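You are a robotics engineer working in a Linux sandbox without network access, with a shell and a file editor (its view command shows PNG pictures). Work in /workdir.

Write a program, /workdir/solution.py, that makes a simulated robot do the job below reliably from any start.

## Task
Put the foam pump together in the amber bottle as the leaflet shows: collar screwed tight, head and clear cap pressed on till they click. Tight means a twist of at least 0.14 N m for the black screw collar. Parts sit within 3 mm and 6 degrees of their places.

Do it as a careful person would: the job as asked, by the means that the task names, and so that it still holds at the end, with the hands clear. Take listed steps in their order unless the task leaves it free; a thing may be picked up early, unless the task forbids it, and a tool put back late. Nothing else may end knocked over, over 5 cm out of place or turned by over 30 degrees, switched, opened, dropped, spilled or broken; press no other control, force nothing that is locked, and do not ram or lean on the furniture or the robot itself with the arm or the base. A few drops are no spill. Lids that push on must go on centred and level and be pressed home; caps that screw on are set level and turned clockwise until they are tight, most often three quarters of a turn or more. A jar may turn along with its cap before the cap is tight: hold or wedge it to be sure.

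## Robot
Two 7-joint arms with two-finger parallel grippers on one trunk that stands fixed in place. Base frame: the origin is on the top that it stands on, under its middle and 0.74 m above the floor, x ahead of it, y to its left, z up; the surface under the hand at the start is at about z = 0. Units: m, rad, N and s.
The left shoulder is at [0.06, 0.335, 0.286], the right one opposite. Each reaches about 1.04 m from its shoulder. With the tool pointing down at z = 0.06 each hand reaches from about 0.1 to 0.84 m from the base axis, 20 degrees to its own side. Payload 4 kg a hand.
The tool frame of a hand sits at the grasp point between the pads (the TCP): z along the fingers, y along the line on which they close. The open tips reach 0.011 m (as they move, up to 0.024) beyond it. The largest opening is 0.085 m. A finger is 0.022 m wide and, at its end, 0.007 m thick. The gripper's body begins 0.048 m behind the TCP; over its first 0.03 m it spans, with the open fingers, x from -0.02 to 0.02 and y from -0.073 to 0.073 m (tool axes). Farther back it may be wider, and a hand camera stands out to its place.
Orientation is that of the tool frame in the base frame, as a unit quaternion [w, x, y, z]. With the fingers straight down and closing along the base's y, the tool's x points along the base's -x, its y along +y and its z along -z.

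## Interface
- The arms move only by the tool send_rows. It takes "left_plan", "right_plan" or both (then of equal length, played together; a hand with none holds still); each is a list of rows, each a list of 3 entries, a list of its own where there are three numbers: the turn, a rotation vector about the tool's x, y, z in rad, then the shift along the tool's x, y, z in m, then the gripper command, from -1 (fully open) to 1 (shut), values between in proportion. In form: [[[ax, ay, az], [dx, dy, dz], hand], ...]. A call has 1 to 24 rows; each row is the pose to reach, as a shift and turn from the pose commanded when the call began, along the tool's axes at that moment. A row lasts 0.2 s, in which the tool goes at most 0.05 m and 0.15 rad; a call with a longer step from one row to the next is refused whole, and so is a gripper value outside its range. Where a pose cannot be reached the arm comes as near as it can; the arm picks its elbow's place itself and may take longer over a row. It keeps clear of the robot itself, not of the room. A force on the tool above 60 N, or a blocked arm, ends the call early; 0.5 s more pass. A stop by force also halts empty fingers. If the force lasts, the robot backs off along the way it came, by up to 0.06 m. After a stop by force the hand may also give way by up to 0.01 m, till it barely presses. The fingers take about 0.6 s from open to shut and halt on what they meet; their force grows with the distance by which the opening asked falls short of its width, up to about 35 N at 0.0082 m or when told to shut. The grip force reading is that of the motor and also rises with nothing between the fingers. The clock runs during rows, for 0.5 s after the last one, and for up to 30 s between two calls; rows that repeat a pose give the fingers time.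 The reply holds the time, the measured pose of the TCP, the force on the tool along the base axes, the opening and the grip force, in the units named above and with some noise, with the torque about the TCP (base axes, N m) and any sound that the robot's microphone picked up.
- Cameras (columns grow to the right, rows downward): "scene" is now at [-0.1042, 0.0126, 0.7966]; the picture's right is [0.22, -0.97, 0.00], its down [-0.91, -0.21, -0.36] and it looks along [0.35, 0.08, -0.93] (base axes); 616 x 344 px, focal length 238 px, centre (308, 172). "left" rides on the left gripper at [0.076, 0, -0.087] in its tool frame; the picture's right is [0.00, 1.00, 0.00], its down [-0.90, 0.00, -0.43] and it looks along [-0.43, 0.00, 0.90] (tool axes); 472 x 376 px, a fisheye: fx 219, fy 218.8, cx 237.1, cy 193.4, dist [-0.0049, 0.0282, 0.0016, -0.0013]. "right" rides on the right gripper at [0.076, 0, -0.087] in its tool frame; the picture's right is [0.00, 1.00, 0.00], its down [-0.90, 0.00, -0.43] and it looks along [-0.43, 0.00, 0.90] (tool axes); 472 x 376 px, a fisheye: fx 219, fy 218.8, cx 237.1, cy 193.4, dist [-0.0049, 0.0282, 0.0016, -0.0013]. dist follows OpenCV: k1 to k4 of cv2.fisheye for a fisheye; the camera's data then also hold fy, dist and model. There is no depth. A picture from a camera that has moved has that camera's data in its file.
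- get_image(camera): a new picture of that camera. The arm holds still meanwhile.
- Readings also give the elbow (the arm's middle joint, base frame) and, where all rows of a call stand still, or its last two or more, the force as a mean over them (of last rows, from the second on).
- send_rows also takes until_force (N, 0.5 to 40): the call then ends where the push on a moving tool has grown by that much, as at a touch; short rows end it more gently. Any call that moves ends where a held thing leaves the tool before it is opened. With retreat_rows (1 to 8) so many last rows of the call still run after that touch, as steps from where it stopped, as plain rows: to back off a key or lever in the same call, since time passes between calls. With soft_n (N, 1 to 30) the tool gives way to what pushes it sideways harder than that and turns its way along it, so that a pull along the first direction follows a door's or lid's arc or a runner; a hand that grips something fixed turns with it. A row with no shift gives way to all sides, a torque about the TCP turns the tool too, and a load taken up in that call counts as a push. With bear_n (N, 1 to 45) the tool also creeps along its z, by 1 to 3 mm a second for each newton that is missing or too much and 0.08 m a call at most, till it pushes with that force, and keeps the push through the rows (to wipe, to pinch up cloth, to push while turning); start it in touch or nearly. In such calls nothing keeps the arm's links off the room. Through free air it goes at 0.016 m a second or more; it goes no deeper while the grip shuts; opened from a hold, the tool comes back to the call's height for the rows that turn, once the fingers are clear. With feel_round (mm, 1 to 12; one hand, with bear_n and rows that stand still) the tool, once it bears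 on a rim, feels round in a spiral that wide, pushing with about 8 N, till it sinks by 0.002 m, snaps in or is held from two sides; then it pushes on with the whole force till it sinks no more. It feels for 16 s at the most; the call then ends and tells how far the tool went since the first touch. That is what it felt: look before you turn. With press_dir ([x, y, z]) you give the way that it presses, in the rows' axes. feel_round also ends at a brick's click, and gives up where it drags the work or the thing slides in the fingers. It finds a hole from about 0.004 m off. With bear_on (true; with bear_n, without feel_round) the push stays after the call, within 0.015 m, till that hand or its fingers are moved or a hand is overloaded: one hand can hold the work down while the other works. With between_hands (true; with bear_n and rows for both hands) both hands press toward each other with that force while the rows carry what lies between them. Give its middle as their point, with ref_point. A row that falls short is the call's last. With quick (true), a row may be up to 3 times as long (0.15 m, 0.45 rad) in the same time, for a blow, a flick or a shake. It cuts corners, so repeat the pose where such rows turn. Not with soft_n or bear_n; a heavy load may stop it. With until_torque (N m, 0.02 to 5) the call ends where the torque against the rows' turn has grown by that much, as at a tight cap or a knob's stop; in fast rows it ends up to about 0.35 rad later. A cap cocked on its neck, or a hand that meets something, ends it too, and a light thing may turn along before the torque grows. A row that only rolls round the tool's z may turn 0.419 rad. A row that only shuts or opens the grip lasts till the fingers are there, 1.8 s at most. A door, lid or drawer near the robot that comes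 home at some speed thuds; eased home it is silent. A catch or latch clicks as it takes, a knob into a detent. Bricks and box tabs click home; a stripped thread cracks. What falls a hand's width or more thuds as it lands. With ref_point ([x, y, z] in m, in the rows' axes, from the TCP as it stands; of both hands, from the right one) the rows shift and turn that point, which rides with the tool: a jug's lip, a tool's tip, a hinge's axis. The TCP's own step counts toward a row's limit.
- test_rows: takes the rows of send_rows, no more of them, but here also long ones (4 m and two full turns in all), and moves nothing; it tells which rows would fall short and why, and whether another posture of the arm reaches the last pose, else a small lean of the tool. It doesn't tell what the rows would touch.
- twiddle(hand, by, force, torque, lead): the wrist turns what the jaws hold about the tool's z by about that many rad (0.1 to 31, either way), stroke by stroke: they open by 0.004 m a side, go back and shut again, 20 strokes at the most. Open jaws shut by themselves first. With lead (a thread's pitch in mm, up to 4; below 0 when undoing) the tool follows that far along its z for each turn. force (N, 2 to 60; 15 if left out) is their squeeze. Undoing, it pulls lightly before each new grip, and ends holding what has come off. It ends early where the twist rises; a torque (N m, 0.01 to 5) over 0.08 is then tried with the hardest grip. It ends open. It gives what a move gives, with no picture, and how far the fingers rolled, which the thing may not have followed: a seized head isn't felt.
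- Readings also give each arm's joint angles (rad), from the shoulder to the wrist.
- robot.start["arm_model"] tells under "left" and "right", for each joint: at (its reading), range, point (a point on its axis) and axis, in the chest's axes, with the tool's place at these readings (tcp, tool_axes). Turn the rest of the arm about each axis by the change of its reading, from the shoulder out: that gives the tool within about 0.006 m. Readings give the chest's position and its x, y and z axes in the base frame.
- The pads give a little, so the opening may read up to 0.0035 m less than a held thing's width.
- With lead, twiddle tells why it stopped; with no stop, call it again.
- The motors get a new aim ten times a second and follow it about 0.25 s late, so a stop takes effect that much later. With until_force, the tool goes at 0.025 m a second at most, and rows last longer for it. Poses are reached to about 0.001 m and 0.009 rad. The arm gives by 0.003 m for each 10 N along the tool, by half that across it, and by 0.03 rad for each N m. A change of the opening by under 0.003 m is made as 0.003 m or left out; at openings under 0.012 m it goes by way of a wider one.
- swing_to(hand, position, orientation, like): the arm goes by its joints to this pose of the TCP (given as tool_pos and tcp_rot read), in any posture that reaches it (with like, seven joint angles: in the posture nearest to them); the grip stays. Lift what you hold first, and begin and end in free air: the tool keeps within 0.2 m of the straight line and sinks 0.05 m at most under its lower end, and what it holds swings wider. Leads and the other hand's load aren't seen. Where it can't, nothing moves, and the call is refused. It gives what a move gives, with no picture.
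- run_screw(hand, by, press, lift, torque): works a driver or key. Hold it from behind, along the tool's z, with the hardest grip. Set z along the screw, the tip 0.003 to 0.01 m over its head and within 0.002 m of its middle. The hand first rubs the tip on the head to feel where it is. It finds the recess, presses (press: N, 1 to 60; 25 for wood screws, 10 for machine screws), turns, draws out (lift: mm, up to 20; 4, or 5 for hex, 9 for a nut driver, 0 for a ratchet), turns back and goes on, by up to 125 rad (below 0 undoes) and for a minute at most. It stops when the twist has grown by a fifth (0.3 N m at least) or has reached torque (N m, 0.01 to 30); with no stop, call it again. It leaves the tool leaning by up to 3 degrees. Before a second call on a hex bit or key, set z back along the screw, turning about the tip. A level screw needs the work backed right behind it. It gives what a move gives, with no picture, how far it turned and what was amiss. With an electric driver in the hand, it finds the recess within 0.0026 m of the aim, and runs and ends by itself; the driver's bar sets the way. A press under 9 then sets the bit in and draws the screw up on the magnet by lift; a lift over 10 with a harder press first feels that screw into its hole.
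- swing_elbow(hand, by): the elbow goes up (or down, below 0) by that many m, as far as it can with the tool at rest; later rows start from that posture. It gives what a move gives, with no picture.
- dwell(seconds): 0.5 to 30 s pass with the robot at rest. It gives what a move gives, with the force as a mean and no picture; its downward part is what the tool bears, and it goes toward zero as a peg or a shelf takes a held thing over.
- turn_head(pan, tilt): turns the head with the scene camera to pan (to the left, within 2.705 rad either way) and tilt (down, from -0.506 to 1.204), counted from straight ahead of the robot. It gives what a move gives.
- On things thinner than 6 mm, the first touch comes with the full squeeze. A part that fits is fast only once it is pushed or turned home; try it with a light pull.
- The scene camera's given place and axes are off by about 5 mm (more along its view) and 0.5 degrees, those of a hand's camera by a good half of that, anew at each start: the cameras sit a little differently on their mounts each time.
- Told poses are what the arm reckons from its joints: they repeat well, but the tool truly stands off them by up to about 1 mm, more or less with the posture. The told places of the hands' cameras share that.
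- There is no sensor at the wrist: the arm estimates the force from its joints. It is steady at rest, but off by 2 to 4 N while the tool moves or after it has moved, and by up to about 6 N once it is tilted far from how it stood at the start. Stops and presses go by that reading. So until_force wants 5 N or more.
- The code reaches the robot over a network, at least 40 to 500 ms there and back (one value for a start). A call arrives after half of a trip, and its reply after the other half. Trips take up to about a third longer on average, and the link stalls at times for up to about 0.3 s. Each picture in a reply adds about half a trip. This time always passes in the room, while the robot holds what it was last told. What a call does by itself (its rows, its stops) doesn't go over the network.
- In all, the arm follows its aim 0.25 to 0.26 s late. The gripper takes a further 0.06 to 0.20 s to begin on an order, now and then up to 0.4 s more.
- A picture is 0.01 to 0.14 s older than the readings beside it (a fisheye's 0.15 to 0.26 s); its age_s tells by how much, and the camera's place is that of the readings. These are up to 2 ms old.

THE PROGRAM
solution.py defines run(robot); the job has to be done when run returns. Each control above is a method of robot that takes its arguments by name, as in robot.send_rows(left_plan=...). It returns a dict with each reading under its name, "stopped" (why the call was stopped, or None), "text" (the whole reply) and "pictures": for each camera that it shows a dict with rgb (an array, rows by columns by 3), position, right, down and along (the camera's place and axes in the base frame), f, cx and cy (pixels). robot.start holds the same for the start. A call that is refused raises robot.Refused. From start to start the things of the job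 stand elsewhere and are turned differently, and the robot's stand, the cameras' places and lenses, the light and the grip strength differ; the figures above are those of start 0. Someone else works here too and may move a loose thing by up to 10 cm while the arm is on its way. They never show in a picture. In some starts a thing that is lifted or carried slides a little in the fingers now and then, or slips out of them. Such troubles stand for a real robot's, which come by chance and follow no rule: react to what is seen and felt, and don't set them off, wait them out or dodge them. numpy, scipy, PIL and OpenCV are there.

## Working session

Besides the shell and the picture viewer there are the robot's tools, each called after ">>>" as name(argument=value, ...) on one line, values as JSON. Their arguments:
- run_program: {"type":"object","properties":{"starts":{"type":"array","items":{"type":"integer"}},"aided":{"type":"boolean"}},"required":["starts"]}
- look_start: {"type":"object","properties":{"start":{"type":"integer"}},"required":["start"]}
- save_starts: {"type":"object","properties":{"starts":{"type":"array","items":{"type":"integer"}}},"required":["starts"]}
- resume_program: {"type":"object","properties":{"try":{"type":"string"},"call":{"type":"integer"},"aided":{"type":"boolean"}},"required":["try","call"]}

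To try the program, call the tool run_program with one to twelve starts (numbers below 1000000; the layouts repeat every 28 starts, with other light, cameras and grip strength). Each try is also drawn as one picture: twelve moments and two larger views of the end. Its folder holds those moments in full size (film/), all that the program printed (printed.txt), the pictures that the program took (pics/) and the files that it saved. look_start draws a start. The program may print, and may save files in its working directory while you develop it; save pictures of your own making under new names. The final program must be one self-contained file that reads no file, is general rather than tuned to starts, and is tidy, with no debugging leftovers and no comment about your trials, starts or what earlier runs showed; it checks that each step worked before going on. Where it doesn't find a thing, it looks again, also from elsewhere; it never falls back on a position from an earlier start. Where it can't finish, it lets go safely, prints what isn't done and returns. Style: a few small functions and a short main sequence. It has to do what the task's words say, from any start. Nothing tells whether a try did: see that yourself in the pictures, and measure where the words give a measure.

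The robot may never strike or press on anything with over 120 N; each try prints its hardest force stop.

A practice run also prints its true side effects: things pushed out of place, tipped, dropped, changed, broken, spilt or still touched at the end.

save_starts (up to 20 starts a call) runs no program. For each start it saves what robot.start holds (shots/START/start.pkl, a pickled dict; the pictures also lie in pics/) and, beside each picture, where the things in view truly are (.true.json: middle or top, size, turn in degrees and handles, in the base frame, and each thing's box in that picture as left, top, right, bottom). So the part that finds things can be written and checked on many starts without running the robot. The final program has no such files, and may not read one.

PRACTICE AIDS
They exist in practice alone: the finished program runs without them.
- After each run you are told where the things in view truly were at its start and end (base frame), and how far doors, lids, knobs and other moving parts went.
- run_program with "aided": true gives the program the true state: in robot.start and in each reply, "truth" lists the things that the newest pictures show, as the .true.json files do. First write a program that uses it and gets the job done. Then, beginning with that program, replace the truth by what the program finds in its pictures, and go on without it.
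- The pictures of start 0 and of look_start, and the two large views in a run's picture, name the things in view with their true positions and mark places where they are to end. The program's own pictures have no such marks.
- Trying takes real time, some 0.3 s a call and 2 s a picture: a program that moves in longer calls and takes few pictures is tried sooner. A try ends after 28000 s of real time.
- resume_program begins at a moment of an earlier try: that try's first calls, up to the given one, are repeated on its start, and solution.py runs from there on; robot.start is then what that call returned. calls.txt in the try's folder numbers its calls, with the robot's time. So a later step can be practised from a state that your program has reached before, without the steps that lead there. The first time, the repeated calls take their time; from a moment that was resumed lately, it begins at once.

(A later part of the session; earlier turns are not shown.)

```bash
cd /workdir && cat src/c_parts.py src/e_plan.py src/f_bench.py
```

```text
# ---------------------------------------------------------------- the things of the job

@dataclass(frozen=True)
class Band:
    """A stretch of a part's axis that may be gripped, and the width there; a ring's wall lies off the axis."""
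    low: float
    high: float
    width: float
    off: float = 0.0


@dataclass(eq=False)
class Thing:
    """Shape and handling data; a thing's frame is at its foot, with z up as it sits in the bottle."""
    name: str
    solids: list
    colour: str
    bands: tuple = ()
    seat: float = 0.0         # height of its foot when it rests in its place
    drop: float = 0.0         # how far above its seat it may be let go
    rest: float = 90.0        # tilt of its axis in degrees when it lies on its side

    @property
    def height(self):
        return top_of(self.solids)


def top_of(solids):
    return max(frame[2, 3] + half[2] for frame, half in solids if frame[2, 2] > 0.5)


def bands(*rows):
    return tuple(Band(*MM * np.array(row)) for row in rows)


SPOUT = rod([0, 0, 0.024], [0.019, 0, 0.024], 0.004)
BOTTLE = Thing("amber bottle", lathed((0, 88, 56), (88, 113, 41), (112, 113, 36)), "amber", bands((15, 80, 56)))
SEAL = Thing("neck seal", lathed((0, 6, 34), (6, 9, 40), (8, 9, 28.5)), "red", bands((6, 9, 10, 14.6)), 0.107)
BARREL = Thing("pump barrel", lathed((0, 53, 6), (53, 81, 16), (81, 118, 28), (106, 109.5, 39), (117, 118, 23)), "white",
               bands((106, 109.5, 39), (109.5, 118, 28.5), (88, 106, 28)), 0.010, drop=0.012, rest=81)
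SPRING = Thing("pump spring", lathed((0, 52, 10)), "steel", bands((20, 52, 10)), 0.066, drop=0.03)
PISTON = Thing("teal piston", lathed((0, 14, 22), (14, 52, 13.8), (51, 52, 10.5)), "teal", bands((14, 52, 13.8)), 0.108, rest=96)
COLLAR = Thing("black screw collar", lathed((0, 27, 47.5), (27, 33, 43), (33, 37, 24), (36, 37, 15)), "black", bands((4, 27, 47)), 0.1075)
GAUZE = Thing("yellow gauze insert", lathed((0, 20, 9)), "yellow", bands((0, 20, 9)), 0.150, drop=0.003)
HEAD = Thing("white pump head", lathed((0, 14, 20), (14, 30, 24)) + [SPOUT], "white", bands((14, 30, 24), (0, 14, 20)), 0.146)
CAP = Thing("clear dust cap", lathed((0, 53, 47)), "clear", bands((20, 53, 47)), 0.1295)
PARTS = [SEAL, BARREL, SPRING, PISTON, COLLAR, GAUZE, HEAD, CAP]

STATIONS = {SEAL: (-105, -40, 21), SPRING: (-35, -40, 9), GAUZE: (35, -40, 21), HEAD: (105, -40, 9),
            PISTON: (-105, 40, 9), COLLAR: (-35, 40, 9), CAP: (35, 40, 9), BARREL: (105, 40, 13)}
PEGS = {SEAL: [(9, 21, 35), (21, 26.5, 26)], SPRING: [(9, 27, 20)], GAUZE: [(9, 31, 19)], HEAD: [(9, 19, 12)],
        PISTON: [(9, 19, 10)], COLLAR: [(9, 17, 30)], CAP: [(9, 17, 30)], BARREL: [(9, 93, 36)]}
BOARD = Thing("pump drying board", [block(pose([0, 0, 0.0045]), [0.28, 0.15, 0.009])]
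              + [solid for part, peg in PEGS.items() for solid in lathed(*peg, at=STATIONS[part][:2])], "wood")
CARD = pose([0, -0.0965, 0]) @ turn(X, np.radians(-27))
LEAFLET = Thing("leaflet", [block(CARD @ pose([0, 0.001, 0.1485]), [0.42, 0.002, 0.297])], "paper")
EASEL = [block(CARD @ pose([0, 0.005, 0.1485]), [0.43, 0.016, 0.3]), block(pose([0, 0.03, 0.06]), [0.42, 0.13, 0.12]),
         block(pose([0, 0.04, 0.1]), [0.42, 0.075, 0.2])]


def lowest(part, axes):
    """Height of a part's lowest point over its frame's origin when it is turned like that."""
    ups = [(axes @ frame[:3, 2:], half) for frame, half in part.solids]
    return np.min([up[..., 2, 1] - np.abs(up[..., 2, 0]) * half[2] - np.sqrt(np.abs(1 - up[..., 2, 0] ** 2)) * half[0] for up, half in ups], 0)


def lying(part):
    """A part's pose when it rests on its side at the origin with its top toward x."""
    frame = turn(Y, np.radians(part.rest))
    return pose(-frame[:3, 2] * part.height / 2 * [1, 1, 0] - lowest(part, (frame @ turn(Z, np.pi / 2))[:3, :3]) * Z) @ frame


# ---------------------------------------------------------------- planning grasps

@dataclass
class Grasp:
    tool: np.ndarray          # the tool's pose in the part's frame
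    width: float
    opening: float
    cost: float


def holds(band, tilt):
    """Tool poses at this tilt from a part's axis that hold the band, and what each lacks of a perfect hold."""
    heights = [band.low + 0.0102] if band.off else np.arange(band.low - 0.006, band.high + 0.008, 0.002)
    backs = np.arange(0, 0.011, 0.002) * np.sign(np.sin(tilt)) if abs(np.sin(tilt)) > 0.1 else [0]
    tools = pose([(-back, band.off, height) for back in backs for height in heights])
    tools = tools @ turn(Y, -tilt) @ TOOL_DOWN @ pose([0, 0, 0.01 - tip_reach(band.width)])
    x, _, z = np.moveaxis(carry(inv(tools), np.outer(np.linspace(band.low, band.high, 15), Z)), -1, 0)
    behind = tip_reach(band.width) - z
    inside = np.min([0.011 - np.abs(x), behind, 0.037 - behind], 0)
    depth, length = inside.max(-1), (inside > 0).mean(-1) * (band.high - band.low)
    lack = 2 * np.maximum(0, 1 - depth / 0.008) + np.maximum(0, 1 - length / 0.014)
    good = (depth > 0.0025) & (length > min(0.005, 0.8 * (band.high - band.low)))
    return tools[good], lack[good]


def release_height(part, width, tools, below):
    """How far above its seat the part has to be let go for the fingers to clear what is below."""
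    fingers = np.vstack([hand_points(width), hand_points(width + 0.008)])
    heights = np.r_[np.arange(0, part.drop + MM / 2, MM), np.inf]
    clear = [gap(carry(lifted(tools, part.seat + h), fingers), below) > (-MM if part is SEAL else 1.5 * MM) for h in heights[:-1]]
    return heights[np.argmax(clear + [np.full(np.shape(clear[0]), True)], 0)]


def approach(tool):
    return pose(0.05 * unit(Z - tool[..., :3, 2])) @ tool


def best_grasp(part, band, place, options, costs, solids):
    """The cheapest of some like tool poses, if any fits, counting also how narrowly the hand gets there."""
    own = [] if band.off else moved(place, part.solids)
    wider = [(frame, half) for frame, half in own if half[0] > band.width / 2 + MM or abs(frame[:3, 2] @ place[:3, 2]) < 0.5]
    tools, least = place @ options, (0.5 if band.off else 1.2) * MM
    shut = gap(carry(tools, hand_points(band.width)), solids + wider)
    order = np.argsort(costs + 100 * np.maximum(0, 0.005 - shut) + 100 * (shut < least))[:4]
    order, found = order[shut[order] > least], []
    for play in ((0.005,) if band.off else (0.009, 0.006, 0.004)) if len(order) else ():
        opening = band.width + 2 * play
        way = np.linspace(tools[order], approach(tools[order]), 5)
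        room = np.minimum(gap(carry(way, hand_points(opening)), solids + own).min(0), shut[order])
        total = costs[order] + 100 * np.maximum(0, 0.005 - room) + 20 * np.maximum(0, 0.012 - room) + 40 * (0.009 - play)
        found += [Grasp(options[i], band.width, opening, cost) for i, cost, fits in zip(order, total, room > least) if fits]
        if room[0] > 0.005:
            break
    return sorted(found, key=lambda grasp: grasp.cost)[:1]


def grasps(part, place, solids, below=None):
    """Grasps of a part where it lies, cheapest first; with below, only such as can also put it into the bottle."""
    solids = nearby(solids + MAST + ARM_BASES, place[:3, 3], 0.3)
    kinds, found, drops = [], [], {}
    for band in part.bands:
        for tilt in [0] if band.off else np.radians(np.arange(-165, 181, 15)):
            tools, lack = holds(band, tilt)
            for azimuth in np.arctan2(place[2, 1], place[2, 0]) + around(24) if len(tools) else []:
                up = (place @ turn(Z, azimuth) @ tools[0])[2, :3]
                if up[2] < 0.01 and abs(up[1]) < 0.4:
                    awkward = 0.8 * (1 + up[2]) + 0.25 * abs(tilt) + 1.5 * max(0, -up[0]) + 2 * abs(up[1])
                    kinds.append((band, tilt, turn(Z, azimuth) @ tools, lack + awkward))
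    for band, tilt, options, costs in sorted(kinds, key=lambda kind: kind[3].min()):
        found.sort(key=lambda grasp: -grasp.cost)
        while found and found[-1].cost < costs.min() + 0.3:
            yield found.pop()
        if (band, tilt) not in drops:
            drops[band, tilt] = 0 if below is None else release_height(part, band.width, options, below)
        costs = costs + 30 * drops[band, tilt]
        if costs.min() < np.inf:
            found += best_grasp(part, band, place, options[costs < np.inf], costs[costs < np.inf], solids)
    yield from sorted(found, key=lambda grasp: grasp.cost)


# ---------------------------------------------------------------- the two arms in the room

def best_of(options, count):
    """The cheapest of the first few options that exist; an option begins with its cost."""
    return min(itertools.islice(filter(None, options), count), key=lambda option: option[0], default=None)


class Bench:
    """The arms, what is known of the room and the things, and moves that keep clear of them."""

    def __init__(self, robot):
        self.robot, self.arms = robot, [Arm(robot, "left"), Arm(robot, "right")]
        self.room, self.table = list(TABLE), None
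        self.places, self.built, self.parking = {}, [], {}

    def other(self, arm):
        return self.arms[arm is self.arms[0]]

    def stack(self):
        """The bottle and the parts put in so far, in the bottle's frame."""
        return BOTTLE.solids + [solid for part in self.built for solid in moved(pose(part.seat * Z), part.solids)]

    def solids(self, *without):
        shapes = {BOTTLE: self.stack(), LEAFLET: EASEL}
        return self.room + [solid for thing, place in self.places.items() if thing not in without
                            for solid in moved(place, shapes.get(thing, thing.solids))]

    def reach(self, arm, tools, solids, other=None):
        """Cost and posture for the first of some tool poses, such that the rest follow from it by short moves."""
        first = q = arm.chain.postures(tools[0])
        if not len(first):
            return None
        other = self.parked_balls(self.other(arm)) if other is None else other
        bulk, room, slack = hand_balls(0.05), np.ones(len(q)), np.ones(len(q))
        for tool in tools:
            q, there = arm.chain.follow(q, tool)
            room = np.minimum(room, np.where(there, arm.clearance(q, solids, other, bulk[bulk[:, 3] > 0.02]), -1))
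            slack = np.minimum(slack, arm.chain.slack(q))
            good = (room > 0.003) & (slack > 0.04)
            first, q, room, slack = first[good], q[good], room[good], slack[good]
            if not len(q):
                return None
        travel = norm((first - arm.q) * JOINT_WEIGHTS, axis=1)
        cost = 0.12 * travel + 25 * np.maximum(0, 0.04 - room) + 3 * np.maximum(0, 0.3 - slack) + 2 * np.maximum(0, 0.4 - np.abs(q[:, 5]))
        return cost.min(), first[cost.argmin()]

    def way(self, arm, q, margins=(0.025, 0.018, 0.012, 0.008), rounds=60):
        solids, other, hand = self.solids(), self.other(arm).balls(), arm.hand()
        ways = (route(arm.chain, arm.q, q, lambda postures: arm.clearance(postures, solids, other, hand), margin, rounds) for margin in margins)
        return next(filter(None, ways), [])

    def go(self, arm, q):
        """Swing an arm to a posture by a free way, found anew where the arm leaves the planned one."""
        for _ in range(4):
            for posture in self.way(arm, q):
                arm.swing(posture)
                if np.allclose(posture, q):
                    return
                if np.abs(arm.q - posture).max() > 0.15:
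                    break
        raise Trouble(f"no free way for the {arm.side} arm")

    def furnish(self, table):
        """Take the room from the table's outline: an edge far from the arms' bases stands at a wall with a shelf."""
        self.table, (frame, half) = table, table
        for axis, sign in itertools.product((0, 1), (1, -1)):
            out = sign * frame[:3, axis]
            edge, facing = frame[:3, 3] @ out + half[axis], turn(Z, np.arctan2(out[1], out[0]))
            self.room.append(block(facing @ pose([edge + 0.95, 0, 0]), [1, 6, 6]))
            if min(edge - base[:3, 3] @ out for base, _ in ARM_BASES) > 0.15:
                fixtures = block(facing @ pose([edge + 0.5, 0, 0]), [1, 6, 6]), block(facing @ pose([edge + 0.3, 0, 1.645]), [1, 6, 2])
                self.room += [solid for solid in fixtures if min(gap(arm.balls(), [solid]) for arm in self.arms) > -0.025]
        for arm in self.arms:
            if distance(arm.chain.points[3], self.room) < 0.08:
                (arm.chain.high if arm.q[1] < 0 else arm.chain.low)[1] = 0

    def choose_parking(self, arm):
        """A roomy, compact posture away from the work, and easy to get to from the way the arm stands."""
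        q = arm.chain.within(arm.q + random.standard_normal((5000, 7)) * [0.9, 0.5, 0.8, 0.5, 0.5, 0.5, 0])
        tool, joints, _ = arm.chain.forward(q)
        balls = np.concatenate([link_balls(tool, joints), tool[:, None, :, 3] * [1, 1, 1, 0.05]], 1)
        span = norm(balls[..., :2] - arm.chain.points[0][:2], axis=2).max(1)
        fit = (span < 0.42) & (balls[..., 2].min(1) > 0.22) & (balls[..., 2].max(1) < 0.8) & (tool[:, 2, 3] < 0.6)
        q, balls = q[fit], balls[fit]
        room = arm.clearance(q, self.solids(), self.other(arm).balls(), hand_balls(OPEN))
        work = (self.places[BOARD][:3, 3] + self.places[BOTTLE][:3, 3]) / 2
        away = np.minimum(distance(balls[..., :3], [rod(work, work + 0.6 * Z, 0)]), 0.5)
        merit = away.mean(1) + away[:, 4:].min(1) + 10 * np.minimum(room, 0.04) - 0.05 * norm(q - arm.q, axis=1)
        self.parking[arm] = next((own for own in q[np.argsort(-merit)[:30]] if self.way(arm, own, [0.02], 5)), arm.q)

    def parked_balls(self, arm):
        tool, joints, _ = arm.chain.forward(self.parking[arm][None])
        return np.vstack([link_balls(tool, joints)[0], carry(tool[0], hand_balls(OPEN))])

    def parked(self, arm):
        return np.abs(arm.q - self.parking[arm]).max() < 0.2

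    def park(self, arm):
        if not self.parked(arm):
            self.go(arm, self.parking[arm])

    def send(self, arm, q):
        """Bring one arm to a posture with the other out of its way."""
        self.park(self.other(arm))
        self.go(arm, q)

    def plan_look(self, point, span, earlier=(), leans=(0, 0.6), arms=None):
        """Cost, arm and posture for a clear sight of a point, from another side than the earlier camera places."""
        solids = self.solids()

        def option(arm):
            frame = turn(Z, random.uniform(0, 7)) @ turn(Y, random.uniform(*leans)) @ turn(Z, random.uniform(0, 7))
            eye = point + span * frame[:3, 2]
            tool = pose(eye) @ frame @ TOOL_DOWN @ turn(Y, 0.15) @ pose(-CAMERA_PLACE)
            hidden = first_hit(eye, -frame[None, :3, 2], solids + MAST + ARM_BASES)[0] < span - 0.04
            found = not hidden and gap(carry(tool, arm.hand()), solids + MAST + ARM_BASES) > 0.025 and self.reach(arm, [tool], solids)
            if found and gap(link_balls(*arm.chain.forward(found[1][None])[:2])[0], [rod(eye, point, 0.01)]) > 0:
                alike = sum(max(0, 0.55 - norm(unit(place - point) - frame[:3, 2])) for place in earlier)
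                return found[0] + 5 * alike + 0.5 * (not self.parked(self.other(arm))), arm, found[1]
        return best_of((option(arm) for _ in range(150) for arm in arms or self.arms), 16)

    def plan_pick(self, arm, part, grasp):
        tool = self.places[part] @ grasp.tool
        return self.reach(arm, [approach(tool), tool, lifted(tool, self.lift(part))], self.solids(part))

    def lift(self, part):
        """How far a part has to rise to come free of what it stands on or in."""
        balls, heights = carry(self.places[part], balls_of(part.solids)), np.arange(0.04, 0.14, 0.01)
        free = gap(carry(pose(np.outer(heights, Z)), balls), self.solids(part)) > 0.005
        return heights[np.argmax(free)]

    def plan_put(self, arm, part, grasp, count=24):
        """Cost, posture and the part's pose at its seat."""
        solids, hand = self.solids(part, BOTTLE), hand_balls(grasp.width + 0.008)
        rise = self.hover_height(part)

        def option(yaw):
            seat = lifted(self.places[BOTTLE], part.seat) @ turn(Z, yaw)
            tools = lifted(seat @ grasp.tool, np.array([rise, 0.0, 0.05]))
            found = gap(carry(tools, hand), solids + MAST + ARM_BASES).min() > 0.008 and self.reach(arm, tools, solids)
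            return found and (*found, seat)
        return best_of(map(option, around(24)[np.arange(24) * 7 % 24]), count)

    def hover_height(self, part):
        """How far above its seat a part is well clear of the bottle and what sticks out of it."""
        return top_of(self.stack()) + 0.02 - part.seat

    def plan_direct(self, part):
        """Cost, arm, grasp and posture for taking a part so that it can go straight into the bottle."""
        puts = {}

        def option(grasp, arm):
            pick, key = self.plan_pick(arm, part, grasp), (arm, *np.round(grasp.tool[2, :3], 2))
            if pick and key not in puts:
                puts[key] = self.plan_put(arm, part, grasp, 3)
            return pick and puts[key] and (grasp.cost + pick[0] + puts[key][0], arm, grasp, pick[1])
        choices = grasps(part, self.places[part], self.solids(part), self.stack())
        return best_of((option(grasp, arm) for grasp in choices for arm in self.arms), 8)

    def free_spots(self, part):
        """Free places on the table, best first: roomy, near the bottle and not too near an arm's base."""
        grid = np.stack(np.meshgrid(np.arange(0.1, 0.6, 0.025), np.arange(-0.6, 0.5, 0.025), [0.012]), -1).reshape(-1, 3)
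        things = self.solids(part)[1:] + MAST + ARM_BASES
        room = np.minimum(distance(grid[:, None] + np.outer([0, 0.08], Z), things).min(1), -distance(grid, [self.table]))
        spans = np.array([norm((grid - arm.chain.points[0])[:, :2], axis=1) for arm in self.arms])
        cost = 20 * np.maximum(0, 0.11 - room) + norm(grid - self.places[BOTTLE][:3, 3], axis=1)
        cost += 10 * np.maximum(0, np.abs(spans - 0.46) - 0.17).sum(0) + random.uniform(0, 0.1, len(grid))
        order = np.argsort(cost)
        return grid[order[room[order] > 0.05]][:5] * [1, 1, 0]

    def plan_set_down(self, arm, part, grasp, standing):
        """Cost, posture and the part's pose for setting it on the table, on its foot or else on its side."""
        solids = self.solids(part)
        hand = np.vstack([hand_points(grasp.width), hand_points(grasp.width + 0.012)])

        def option(spot, yaw, rest):
            place = pose(spot) @ turn(Z, yaw) @ rest
            tools = lifted(place @ grasp.tool, np.array([0.05, 0.001]))
            clear = gap(carry(tools, hand), solids + MAST + ARM_BASES).min() > 0.5 * MM
            found = clear and self.reach(arm, tools, solids)
            return found and (*found, place)
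        roll = np.arctan2(grasp.tool[0, 1], grasp.tool[1, 1])
        rests = [np.eye(4)] if standing else [lying(part) @ turn(Z, roll + flip) for flip in (0, np.pi)]
        rests = [rest for rest in rests if (rest @ grasp.tool)[2, 2] < -0.2]
        return best_of(itertools.starmap(option, itertools.product(self.free_spots(part), around(12), rests)), 6)

    def plan_shift(self, part, standing):
        """Cost, arm, grasp and posture for taking a part so that it can be set down in a better way."""
        puts = {}

        def option(grasp, arm):
            pick, key = self.plan_pick(arm, part, grasp), (arm, *np.round(grasp.tool[2], 3))
            if pick and key not in puts:
                puts[key] = self.plan_set_down(arm, part, grasp, standing)
            return pick and puts[key] and (grasp.cost + pick[0] + puts[key][0], arm, grasp, pick[1])
        choices = grasps(part, self.places[part], self.solids(part))
        return best_of((option(grasp, arm) for grasp in choices for arm in self.arms), 4)
```

```bash
cd /workdir && cat dev/aid.py dev/exp12.py dev/build.sh dev/sub.py dev/plantest.py dev/cam.py dev/draw.py dev/exp7.py dev/exp9.py dev/mont.py
```

```text
# ---- dev aids
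NAMES = {t.name: t for t in PARTS + [BOTTLE, BOARD, LEAFLET]}
def true_pose(t, head=None):
    thing = NAMES[t['name']]; c = np.array(t['centre']); yaw = np.radians(t['yaw']); tilt = np.radians(t['tilt'])
    if thing in (BOARD, LEAFLET, BOTTLE): return pose(c * [1, 1, 0]) @ turn(Z, yaw)
    if t['tilt'] < 3: F = turn(Z, yaw)
    elif t['tilt'] > 170: F = turn(Z, yaw) @ turn(X, np.pi)
    elif thing is HEAD:
        h = yaw - np.pi / 2 if head is None else head
        F = turn(Z, h) @ turn(Y, tilt) @ turn(Z, np.sign(np.sin(yaw - h)) * np.radians(66))
    else: F = turn(Z, 0. if head is None else head) @ turn(Y, tilt)
    return pose(c) @ F @ pose(-thing.height / 2 * Z)
def true_room(bench, board):
    B = abs(board[1, 0]) < 0.9
    bench.furnish(block(turn(Z, np.pi / 4) @ pose([0.126, -0.211, 0]) if B else pose([0.336, 0.2, 0]), [0.8, 1.22, 1]))
def true_bench(robot, truth, heads={}):
    bench = Bench(robot)
    for t in truth:
        if t['centre'][2] < 0.5 and t['name'] in NAMES: bench.places[NAMES[t['name']]] = true_pose(t, heads.get(t['name']))
    if BOARD not in bench.places:
        s, g = bench.places[SEAL], bench.places[SPRING]
        bench.places[BOARD] = pose((s @ [0.105, 0.04, 0, 1])[:3] * [1, 1, 0], s[:3, :3])
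    for part in (SEAL, SPRING, GAUZE):
        bench.places.setdefault(part, bench.places[BOARD] @ pose(MM * np.array(STATIONS[part])))
    true_room(bench, bench.places[BOARD])
    for arm in bench.arms: bench.choose_parking(arm)
    return bench
def said(rep):
    extra = {k: v for k, v in rep.items() if not k.startswith(('left', 'right', 'chest', 'head', 'text', 'pictures', 'truth', 'stopped')) and k != 't'}
    lines = [l for l in rep['text'].split('\n') if not l.startswith(('left', 'right', 'chest', 'head', 't:', 'stopped'))]
    if extra or lines: print('   TEXT:', ' | '.join(lines), extra)
_swing = Arm.swing
def logged_swing(self, q):
    q0 = self.q
    try: _swing(self, q)
    except Trouble:
        tl = self.chain.forward(np.array([q0, q]))[0]
        print('FAILED swing', self.side, np.round(q0, 2), np.round(q, 2), np.round(tl[:, :3, 3], 3)); raise
    if np.abs(self.q - q).max() > 0.25 or VERBOSE: print('swing', self.side, np.round(q0, 2), np.round(q, 2), 'got', np.round(self.q - q, 2), np.round(self.tool[:3, 3], 3), self.reply['t'])
Arm.swing = logged_swing
VERBOSE = False

import pickle
def run(robot):
    truth = {t['name']: t for t in robot.start['truth'] if t['centre'][2] < 0.5}; log = []
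    def shot(cam, tag):
        r = robot.get_image(camera=cam)
        for t in r['truth']:
            if t['centre'][2] < 0.5: truth[t['name']] = t
        log.append(dict(tag=tag, cam=cam, pic={k: v for k, v in r['pictures'][cam].items()}, truth=r['truth'], q=[a.q for a in arms], tool=[a.tool for a in arms], width=[a.width for a in arms]))
        return np.array(r['pictures'][cam]['position'])
    arms = [Arm(robot, 'left'), Arm(robot, 'right')]
    for pan in (-0.9, 0.9, 0): robot.turn_head(pan=pan, tilt=1.2); shot('scene', 'room')
    b = true_bench(robot, list(truth.values())); arms = b.arms
    keep = {t: b.places[t] for t in b.places}
    for p in PARTS: b.places.pop(p, None)
    mid = (keep[BOARD] @ [-0.07, 0, 0, 1])
    b.room = b.room + [block(pose(mid[:3], keep[BOARD][:3, :3]), [0.6, 0.3, 0.12])]
    real = b.solids
    def look(point, span, earlier, tag):
        slab = b.room[-1]; b.room[-1] = slab
        plan = b.plan_look(point, span, earlier)
        if not plan: print('no view', tag); return
        try: b.send(plan[1], plan[2])
        except Trouble as e: print(tag, e); return
        earlier.append(shot(plan[1].side, tag))
    for x in (0.14, 0.0, -0.17):
        e = []
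        for k in range(2): look((keep[BOARD] @ [x, 0, 0.03, 1])[:3], 0.27, e, 'survey')
    for t in [BOTTLE, BARREL, PISTON, COLLAR, HEAD, CAP, SPRING]:
        if t.name not in truth and t not in keep: continue
        c = np.array(truth[t.name]['centre']) if t.name in truth else keep[t][:3, 3]
        e = []
        for k in range(2): look(np.r_[c[:2], 0.1 if t is BOTTLE else 0.03], 0.2, e, t.name)
    for a in arms:
        try: b.park(a)
        except Trouble as e: print(e)
    shot('scene', 'parked')
    pickle.dump(dict(log=log, start={k: v for k, v in robot.start.items() if k != 'pictures'}, pics=robot.start['pictures']), open('log.pkl', 'wb'))
#!/bin/bash
# usage: dev/build.sh [extra files appended]
cd /workdir && cat src/[a-z]_*.py "$@" > solution.py
def sub(p,a,b,c=1):
    p='/workdir/'+p; s=open(p).read(); assert a in s,(p,a); open(p,'w').write(s.replace(a,b,c))
def between(p,a,b,new):
    p='/workdir/'+p; s=open(p).read(); i=s.index(a); j=s.index(b,i+1) if b else len(s); open(p,'w').write(s[:i]+new+s[j:])
import sys, pickle, time, json, glob
sys.path.insert(0,'/workdir/dev')
from truth import truth
exec(''.join(open(f).read() for f in sorted(glob.glob('/workdir/src/[a-f]_*.py')))+open('/workdir/dev/aid.py').read())
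class R: pass
def mk(n, heads={}):
    r=R(); r.start=pickle.load(open(f'/workdir/shots/{n}/start.pkl','rb'))
    return true_bench(r, truth(n).values(), heads)
def desc(p, part, bench):
    if not p: return 'NONE'
    c,arm,g,q=p; T=bench.places[part]@g.tool
    return '%s c%.1f g%.1f tilt%4.0f vert%3.0f h%3.0f op%2.0f'%(arm.side[0],c,g.cost,np.degrees(np.arctan2(-g.tool[2,0],-g.tool[2,2])),np.degrees(np.arccos(-T[2,2])),1000*(g.tool@[0,0,tip_reach(g.width)-.01,1])[2],1000*(g.opening-g.width)/2)
if __name__=='__main__':
  for n in map(int,sys.argv[1:]):
    t0=time.time(); b=mk(n)
    print('start',n,[ (np.round(a.chain.forward(b.parking[a][None])[0][0,:3,3],2), np.round(a.clearance(a.q[None],b.solids(),b.other(a).balls(),a.hand()),3)) for a in b.arms], round(time.time()-t0,1))
    for a in b.arms:
        t0=time.time(); so,ot,h=b.solids(),b.other(a).balls(),a.hand()
        path=route(a.chain,a.q,b.parking[a],lambda q:a.clearance(q,so,ot,h),0.025); print('  park',a.side,path and len(path),round(time.time()-t0,1))
        a.q=b.parking[a]; a.tool=a.chain.forward(a.q[None])[0][0]
    for part in PARTS:
        if part in b.places:
            t0=time.time(); p=b.plan_direct(part); s=desc(p,part,b)
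            if not p: s+=' | stand '+desc(b.plan_shift(part,True),part,b)+' | lie '+desc(b.plan_shift(part,False),part,b)
            print('  %-20s'%part.name,s,round(time.time()-t0,1)); del b.places[part]
        b.built.append(part)
import numpy as np, cv2, json
class Cam:
    def __init__(s, d, rgb=None):
        s.d=d; s.p=np.array(d['position'],float); R=np.array([d['right'],d['down'],d['along']],float)
        u,_,v=np.linalg.svd(R); s.R=u@v
        s.f=np.array([d['f'],d.get('fy',d['f'])]); s.c=np.array([d['cx'],d['cy']]); s.k=d.get('dist'); s.rgb=rgb
    def proj(s,P):
        X=(np.asarray(P,float)-s.p)@s.R.T
        if s.k is None: return X[...,:2]/X[...,2:]*s.f+s.c
        r=np.linalg.norm(X[...,:2],axis=-1)+1e-12; th=np.arctan2(r,X[...,2]); t2=th*th; k=s.k
        td=th*(1+t2*(k[0]+t2*(k[1]+t2*(k[2]+t2*k[3]))))
        return X[...,:2]*(td/r)[...,None]*s.f+s.c
    def ray(s,uv):
        x=(np.asarray(uv,float)-s.c)/s.f
        if s.k is None: d=np.concatenate([x,np.ones_like(x[...,:1])],-1)
        else:
            td=np.linalg.norm(x,axis=-1)+1e-12; th=td.copy(); k=s.k
            for _ in range(8):
                t2=th*th; th=td/(1+t2*(k[0]+t2*(k[1]+t2*(k[2]+t2*k[3]))))
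            d=np.concatenate([x*(np.sin(th)/td)[...,None],np.cos(th)[...,None]],-1)
        d=d@s.R; return d/np.linalg.norm(d,axis=-1,keepdims=True)
    def hit(s,uv,z=0):
        d=s.ray(uv); return s.p+d*((z-s.p[2])/d[...,2])[...,None]
def load(path):
    path=path.replace('.png','')
    return Cam(json.load(open(path+'.json')), cv2.imread(path+'.png')[:,:,::-1].copy())
def tri(cams,uvs):
    A=np.zeros((3,3));b=np.zeros(3)
    for c,uv in zip(cams,uvs):
        d=c.ray(uv);M=np.eye(3)-np.outer(d,d);A+=M;b+=M@c.p
    return np.linalg.solve(A,b)
def rect(c,o,eu,ev,ur,vr,res,grid=0.01,gamma=1,lab=2):
    """image on the plane o+u*eu+v*ev, v upward"""
    us=np.arange(ur[0],ur[1],res); vs=np.arange(vr[1],vr[0],-res)
    P=np.asarray(o)+us[None,:,None]*np.asarray(eu)+vs[:,None,None]*np.asarray(ev)
    uv=c.proj(P).astype(np.float32)
    im=cv2.remap(c.rgb[:,:,::-1],uv[...,0],uv[...,1],cv2.INTER_CUBIC)
    im=(255*(im/255.)**gamma).astype(np.uint8)
    if grid:
        ov=im.copy()
        for k in range(int(np.ceil(ur[0]/grid)),int(ur[1]/grid)+1):
            x=int(round((k*grid-ur[0])/res)); cv2.line(ov,(x,0),(x,len(vs)),(0,255,0) if k%lab==0 else (0,140,0),1)
            if k%lab==0: cv2.putText(im,'%g'%round(k*grid*1000),(x+1,11),0,0.38,(0,0,255),1); cv2.putText(ov,'%g'%round(k*grid*1000),(x+1,11),0,0.38,(0,0,255),1)
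        for k in range(int(np.ceil(vr[0]/grid)),int(vr[1]/grid)+1):
            y=int(round((vr[1]-k*grid)/res)); cv2.line(ov,(0,y),(len(us),y),(0,255,0) if k%lab==0 else (0,140,0),1)
            if k%lab==0: cv2.putText(im,'%g'%round(k*grid*1000),(1,y-1),0,0.38,(0,0,255),1); cv2.putText(ov,'%g'%round(k*grid*1000),(1,y-1),0,0.38,(0,0,255),1)
        im=cv2.addWeighted(im,0.7,ov,0.3,0)
    return im
def side(path, axis_xy, zr, res=0.00015, half=0.035, gamma=0.7, grid=0.005):
    c=load(path); o=np.array([axis_xy[0],axis_xy[1],0.]); d=o-c.p; d[2]=0; d/=np.linalg.norm(d)
    return rect(c,o,np.cross(d,[0,0,1.]),[0,0,1],(-half,half),zr,res,grid=grid,gamma=gamma)
def draw(ballsets, solids, out='/tmp/m.png', yaw=0., scale=450):
    F=turn(Z,-yaw); ims=[]
    for (i,j,k) in ((0,1,2),(0,2,1),(1,2,0)):
        im=np.full((760,620,3),255,np.uint8)
        def px(p): return (int(280+scale*p[i]), int((380 if j==1 else 600)-scale*p[j]))
        for fr,h in moved(F,solids):
            h=np.minimum(np.where(np.isinf(h),h[0],h),3)
            cs=carry(fr,np.array(list(itertools.product((-1,1),repeat=3)))*h)
            for a in range(8):
                for b in (1,2,4):
                    if not a&b: cv2.line(im,px(cs[a]),px(cs[a|b]),(0,0,0),1)
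        for n,bs in enumerate(ballsets):
            col=[(255,0,0),(0,0,255),(0,160,0),(200,0,200),(0,150,200),(150,150,0)][n%6]
            for b in carry(F,bs): cv2.circle(im,px(b),int(scale*b[3]),col,1)
        ims.append(im)
    cv2.imwrite(out,np.hstack(ims))
def qballs(arm,q):
    tool,j,_=arm.chain.forward(q[None]); return np.vstack([link_balls(tool,j)[0],carry(tool[0],arm.hand())])

import pickle
VERBOSE = False
def tell(robot, tag, cam='scene', names=('white pump head', 'teal piston', 'clear dust cap')):
    print(tag, [(t['name'].split()[-1], t['centre'], t['yaw'], t['tilt']) for t in robot.get_image(camera=cam)['truth'] if t['name'] in names])
def st(a, tag): print(tag, np.round(a.tool[:3, 3], 4), a.force, a.width, a.reply['stopped']); said(a.reply)
def run(robot):
    truth = robot.get_image(camera='scene')['truth']
    robot.start.update({k: v for k, v in pickle.load(open('/workdir/shots/24/start.pkl', 'rb')).items() if k in ('arm_model', 'chest position')})
    truth = [t for t in truth if t['name'] in ('amber bottle', 'white pump head', 'clear dust cap', 'leaflet', 'pump drying board')]
    b = true_bench(robot, truth, {'white pump head': np.radians(129)})
    for p in (SEAL, SPRING, GAUZE): del b.places[p]
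    b.places[BOTTLE] = pose([0.199, 0.167, 0])
    b.built = PARTS[:6]
    for a in b.arms: a.opening = a.width
    L=b.arms[0]; L.grip(OPEN); L.move(L.aim @ pose([0,0,-0.07]))
    b.park(b.arms[1])
    c, arm, g, q = b.plan_direct(HEAD); print(arm.side, c, g)
    arm.grip(g.opening); b.send(arm, q); tell(robot, 'hover', arm.side)
    T = b.places[HEAD] @ g.tool
    print(arm.move(T, 0.01, 8)); st(arm, 'at'); tell(robot, 'at', arm.side)
    arm.grip(g.width - 0.003); st(arm, 'grip'); tell(robot, 'grip', arm.side)
    arm.move(lifted(T, 0.05)); st(arm, 'lift'); tell(robot, 'lift', arm.side)
    arm.load = moved(inv(g.tool), HEAD.solids); del b.places[HEAD]
    c, q, seat = b.plan_put(arm, HEAD, g)
    b.send(arm, q); tell(robot, 'over', arm.side)
    T = seat @ g.tool; foot = lambda: (arm.tool @ inv(g.tool))[2, 3]
    offs = np.vstack([[0, 0, 0], 0.0013 * heading(around(6)), 0.0026 * heading(around(12))])
    h = 0.025
    for off in offs:
        arm.move(pose(off) @ lifted(T, h))
        arm.move(pose(off) @ lifted(T, -0.012), 0.002, 6); print(np.round(off, 4), round(foot(), 4), arm.force); said(arm.reply)
        if foot() < 0.152: break
        h = foot() - 0.150 + 0.002; arm.move(pose(off) @ lifted(T, h))
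    tell(robot, 'down', arm.side)
    arm.grip(g.opening); arm.move(lifted(arm.aim, 0.05)); tell(robot, 'released', arm.side); robot.dwell(seconds=3); tell(robot, 'released')

import pickle
def tell(robot, tag, cam='scene', names=('white pump head', 'clear dust cap')):
    print(tag, [(t['name'].split()[-1], t['centre'], t['yaw'], t['tilt']) for t in robot.get_image(camera=cam)['truth'] if t['name'] in names])
def st(a, tag): print(tag, np.round(a.tool[:3, 3], 4), round(a.aim[2, 3], 4), a.force, a.width, (a.reply['stopped'] or '')[:50]); said(a.reply)
def setup(robot, n):
    truth = robot.get_image(camera='scene')['truth']
    robot.start.update({k: v for k, v in pickle.load(open('/workdir/shots/24/start.pkl', 'rb')).items() if k in ('arm_model', 'chest position')})
    truth = [t for t in pickle.load(open('/workdir/dev/t24.pkl', 'rb')) if t['name'] in ('amber bottle', 'clear dust cap', 'leaflet', 'pump drying board')]
    b = true_bench(robot, truth)
    for p in (SEAL, SPRING, GAUZE): del b.places[p]
    b.places[BOTTLE] = pose([0.199, 0.167, 0])
    b.built = PARTS[:n]
    for a in b.arms: a.opening = a.width
    b.parking[b.arms[1]] = b.arms[1].q
    return b
def press(robot, b, top):
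    arm = b.arms[0]
    tools = [pose([0.199, 0.1675, 0]) @ turn(Z, y) @ pose([0, 0, top + tip_reach(0)]) @ TOOL_DOWN for y in around(12)]
    c, q, T = best_of(((lambda f: f and (*f, T))(b.reach(arm, lifted(T, np.array([0.02, -0.03])), b.solids(BOTTLE))) for T in tools), 12)
    b.send(arm, q); arm.grip(0)
    arm.move(lifted(T, 0.002)); z = arm.aim
    for i in range(26):
        arm.move(lifted(arm.aim, -0.0015), 0.002); st(arm, f'{i}')
        if i % 4 == 0: tell(robot, '   ', arm.side)
        if arm.force[2] > 45 or arm.reply['stopped']: break
    arm.move(lifted(T, 0.04)); st(arm, 'up'); arm.grip(OPEN); tell(robot, 'end', arm.side)
def run(robot):
    b = setup(robot, 7)
    c, arm, g, q = b.plan_direct(CAP); print(arm.side, c, g.tool[:3, 2:].T)
    arm.grip(g.opening); b.send(arm, q); tell(robot, 'hover', arm.side)
    T = b.places[CAP] @ g.tool
    print(arm.move(T, 0.01, 8)); st(arm, 'at')
    arm.grip(g.width - 0.003); st(arm, 'grip'); print(arm.reply[arm.side + '_grasp_force']); tell(robot, 'grip', arm.side)
    arm.move(lifted(T, 0.05)); st(arm, 'lift'); tell(robot, 'lift', arm.side)
    arm.load = moved(inv(g.tool), CAP.solids); del b.places[CAP]
    c, q, seat = b.plan_put(arm, CAP, g)
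    b.send(arm, q); tell(robot, 'over', arm.side)
    T = seat @ g.tool; foot = lambda: (arm.tool @ inv(g.tool))[2, 3]
    arm.move(lifted(T, 0.02))
    arm.move(lifted(T, -0.012), 0.002, 6); print(round(foot(), 4), arm.force); said(arm.reply)
    tell(robot, 'down', arm.side); top = foot() + 0.053
    arm.grip(g.opening); arm.load = []; arm.move(lifted(arm.aim, 0.05)); tell(robot, 'released', arm.side)
    press(robot, b, top)
import sys, cv2, numpy as np, argparse
ap=argparse.ArgumentParser(); ap.add_argument('out'); ap.add_argument('files',nargs='+'); ap.add_argument('-c',type=int,default=3); ap.add_argument('-s',type=float,default=1); ap.add_argument('-r',action='store_true'); ap.add_argument('--crop',type=int,nargs=4); ap.add_argument('-g',type=float,default=1)
a=ap.parse_args()
ims=[]
for f in a.files:
    im=cv2.imread(f)
    if a.crop: im=im[a.crop[1]:a.crop[3],a.crop[0]:a.crop[2]]
    if a.r: im=im[::-1,::-1].copy()
    if a.g!=1: im=(255*(im/255.)**a.g).astype(np.uint8)
    im=cv2.resize(im,None,fx=a.s,fy=a.s,interpolation=cv2.INTER_CUBIC if a.s>1 else cv2.INTER_AREA)
    p=f.split('/'); lab=p[-1].replace('.png','')
    if len(p)>2: lab=p[-3][-12:]+' '+lab
    cv2.putText(im,lab,(3,12),0,0.42,(0,255,255),1)
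    ims.append(im)
h=max(i.shape[0] for i in ims); w=max(i.shape[1] for i in ims)
rows=(len(ims)+a.c-1)//a.c
M=np.zeros((rows*h,a.c*w,3),np.uint8)
for k,im in enumerate(ims):
    y,x=k//a.c*h,k%a.c*w; M[y:y+im.shape[0],x:x+im.shape[1]]=im
cv2.imwrite(a.out,M)
```

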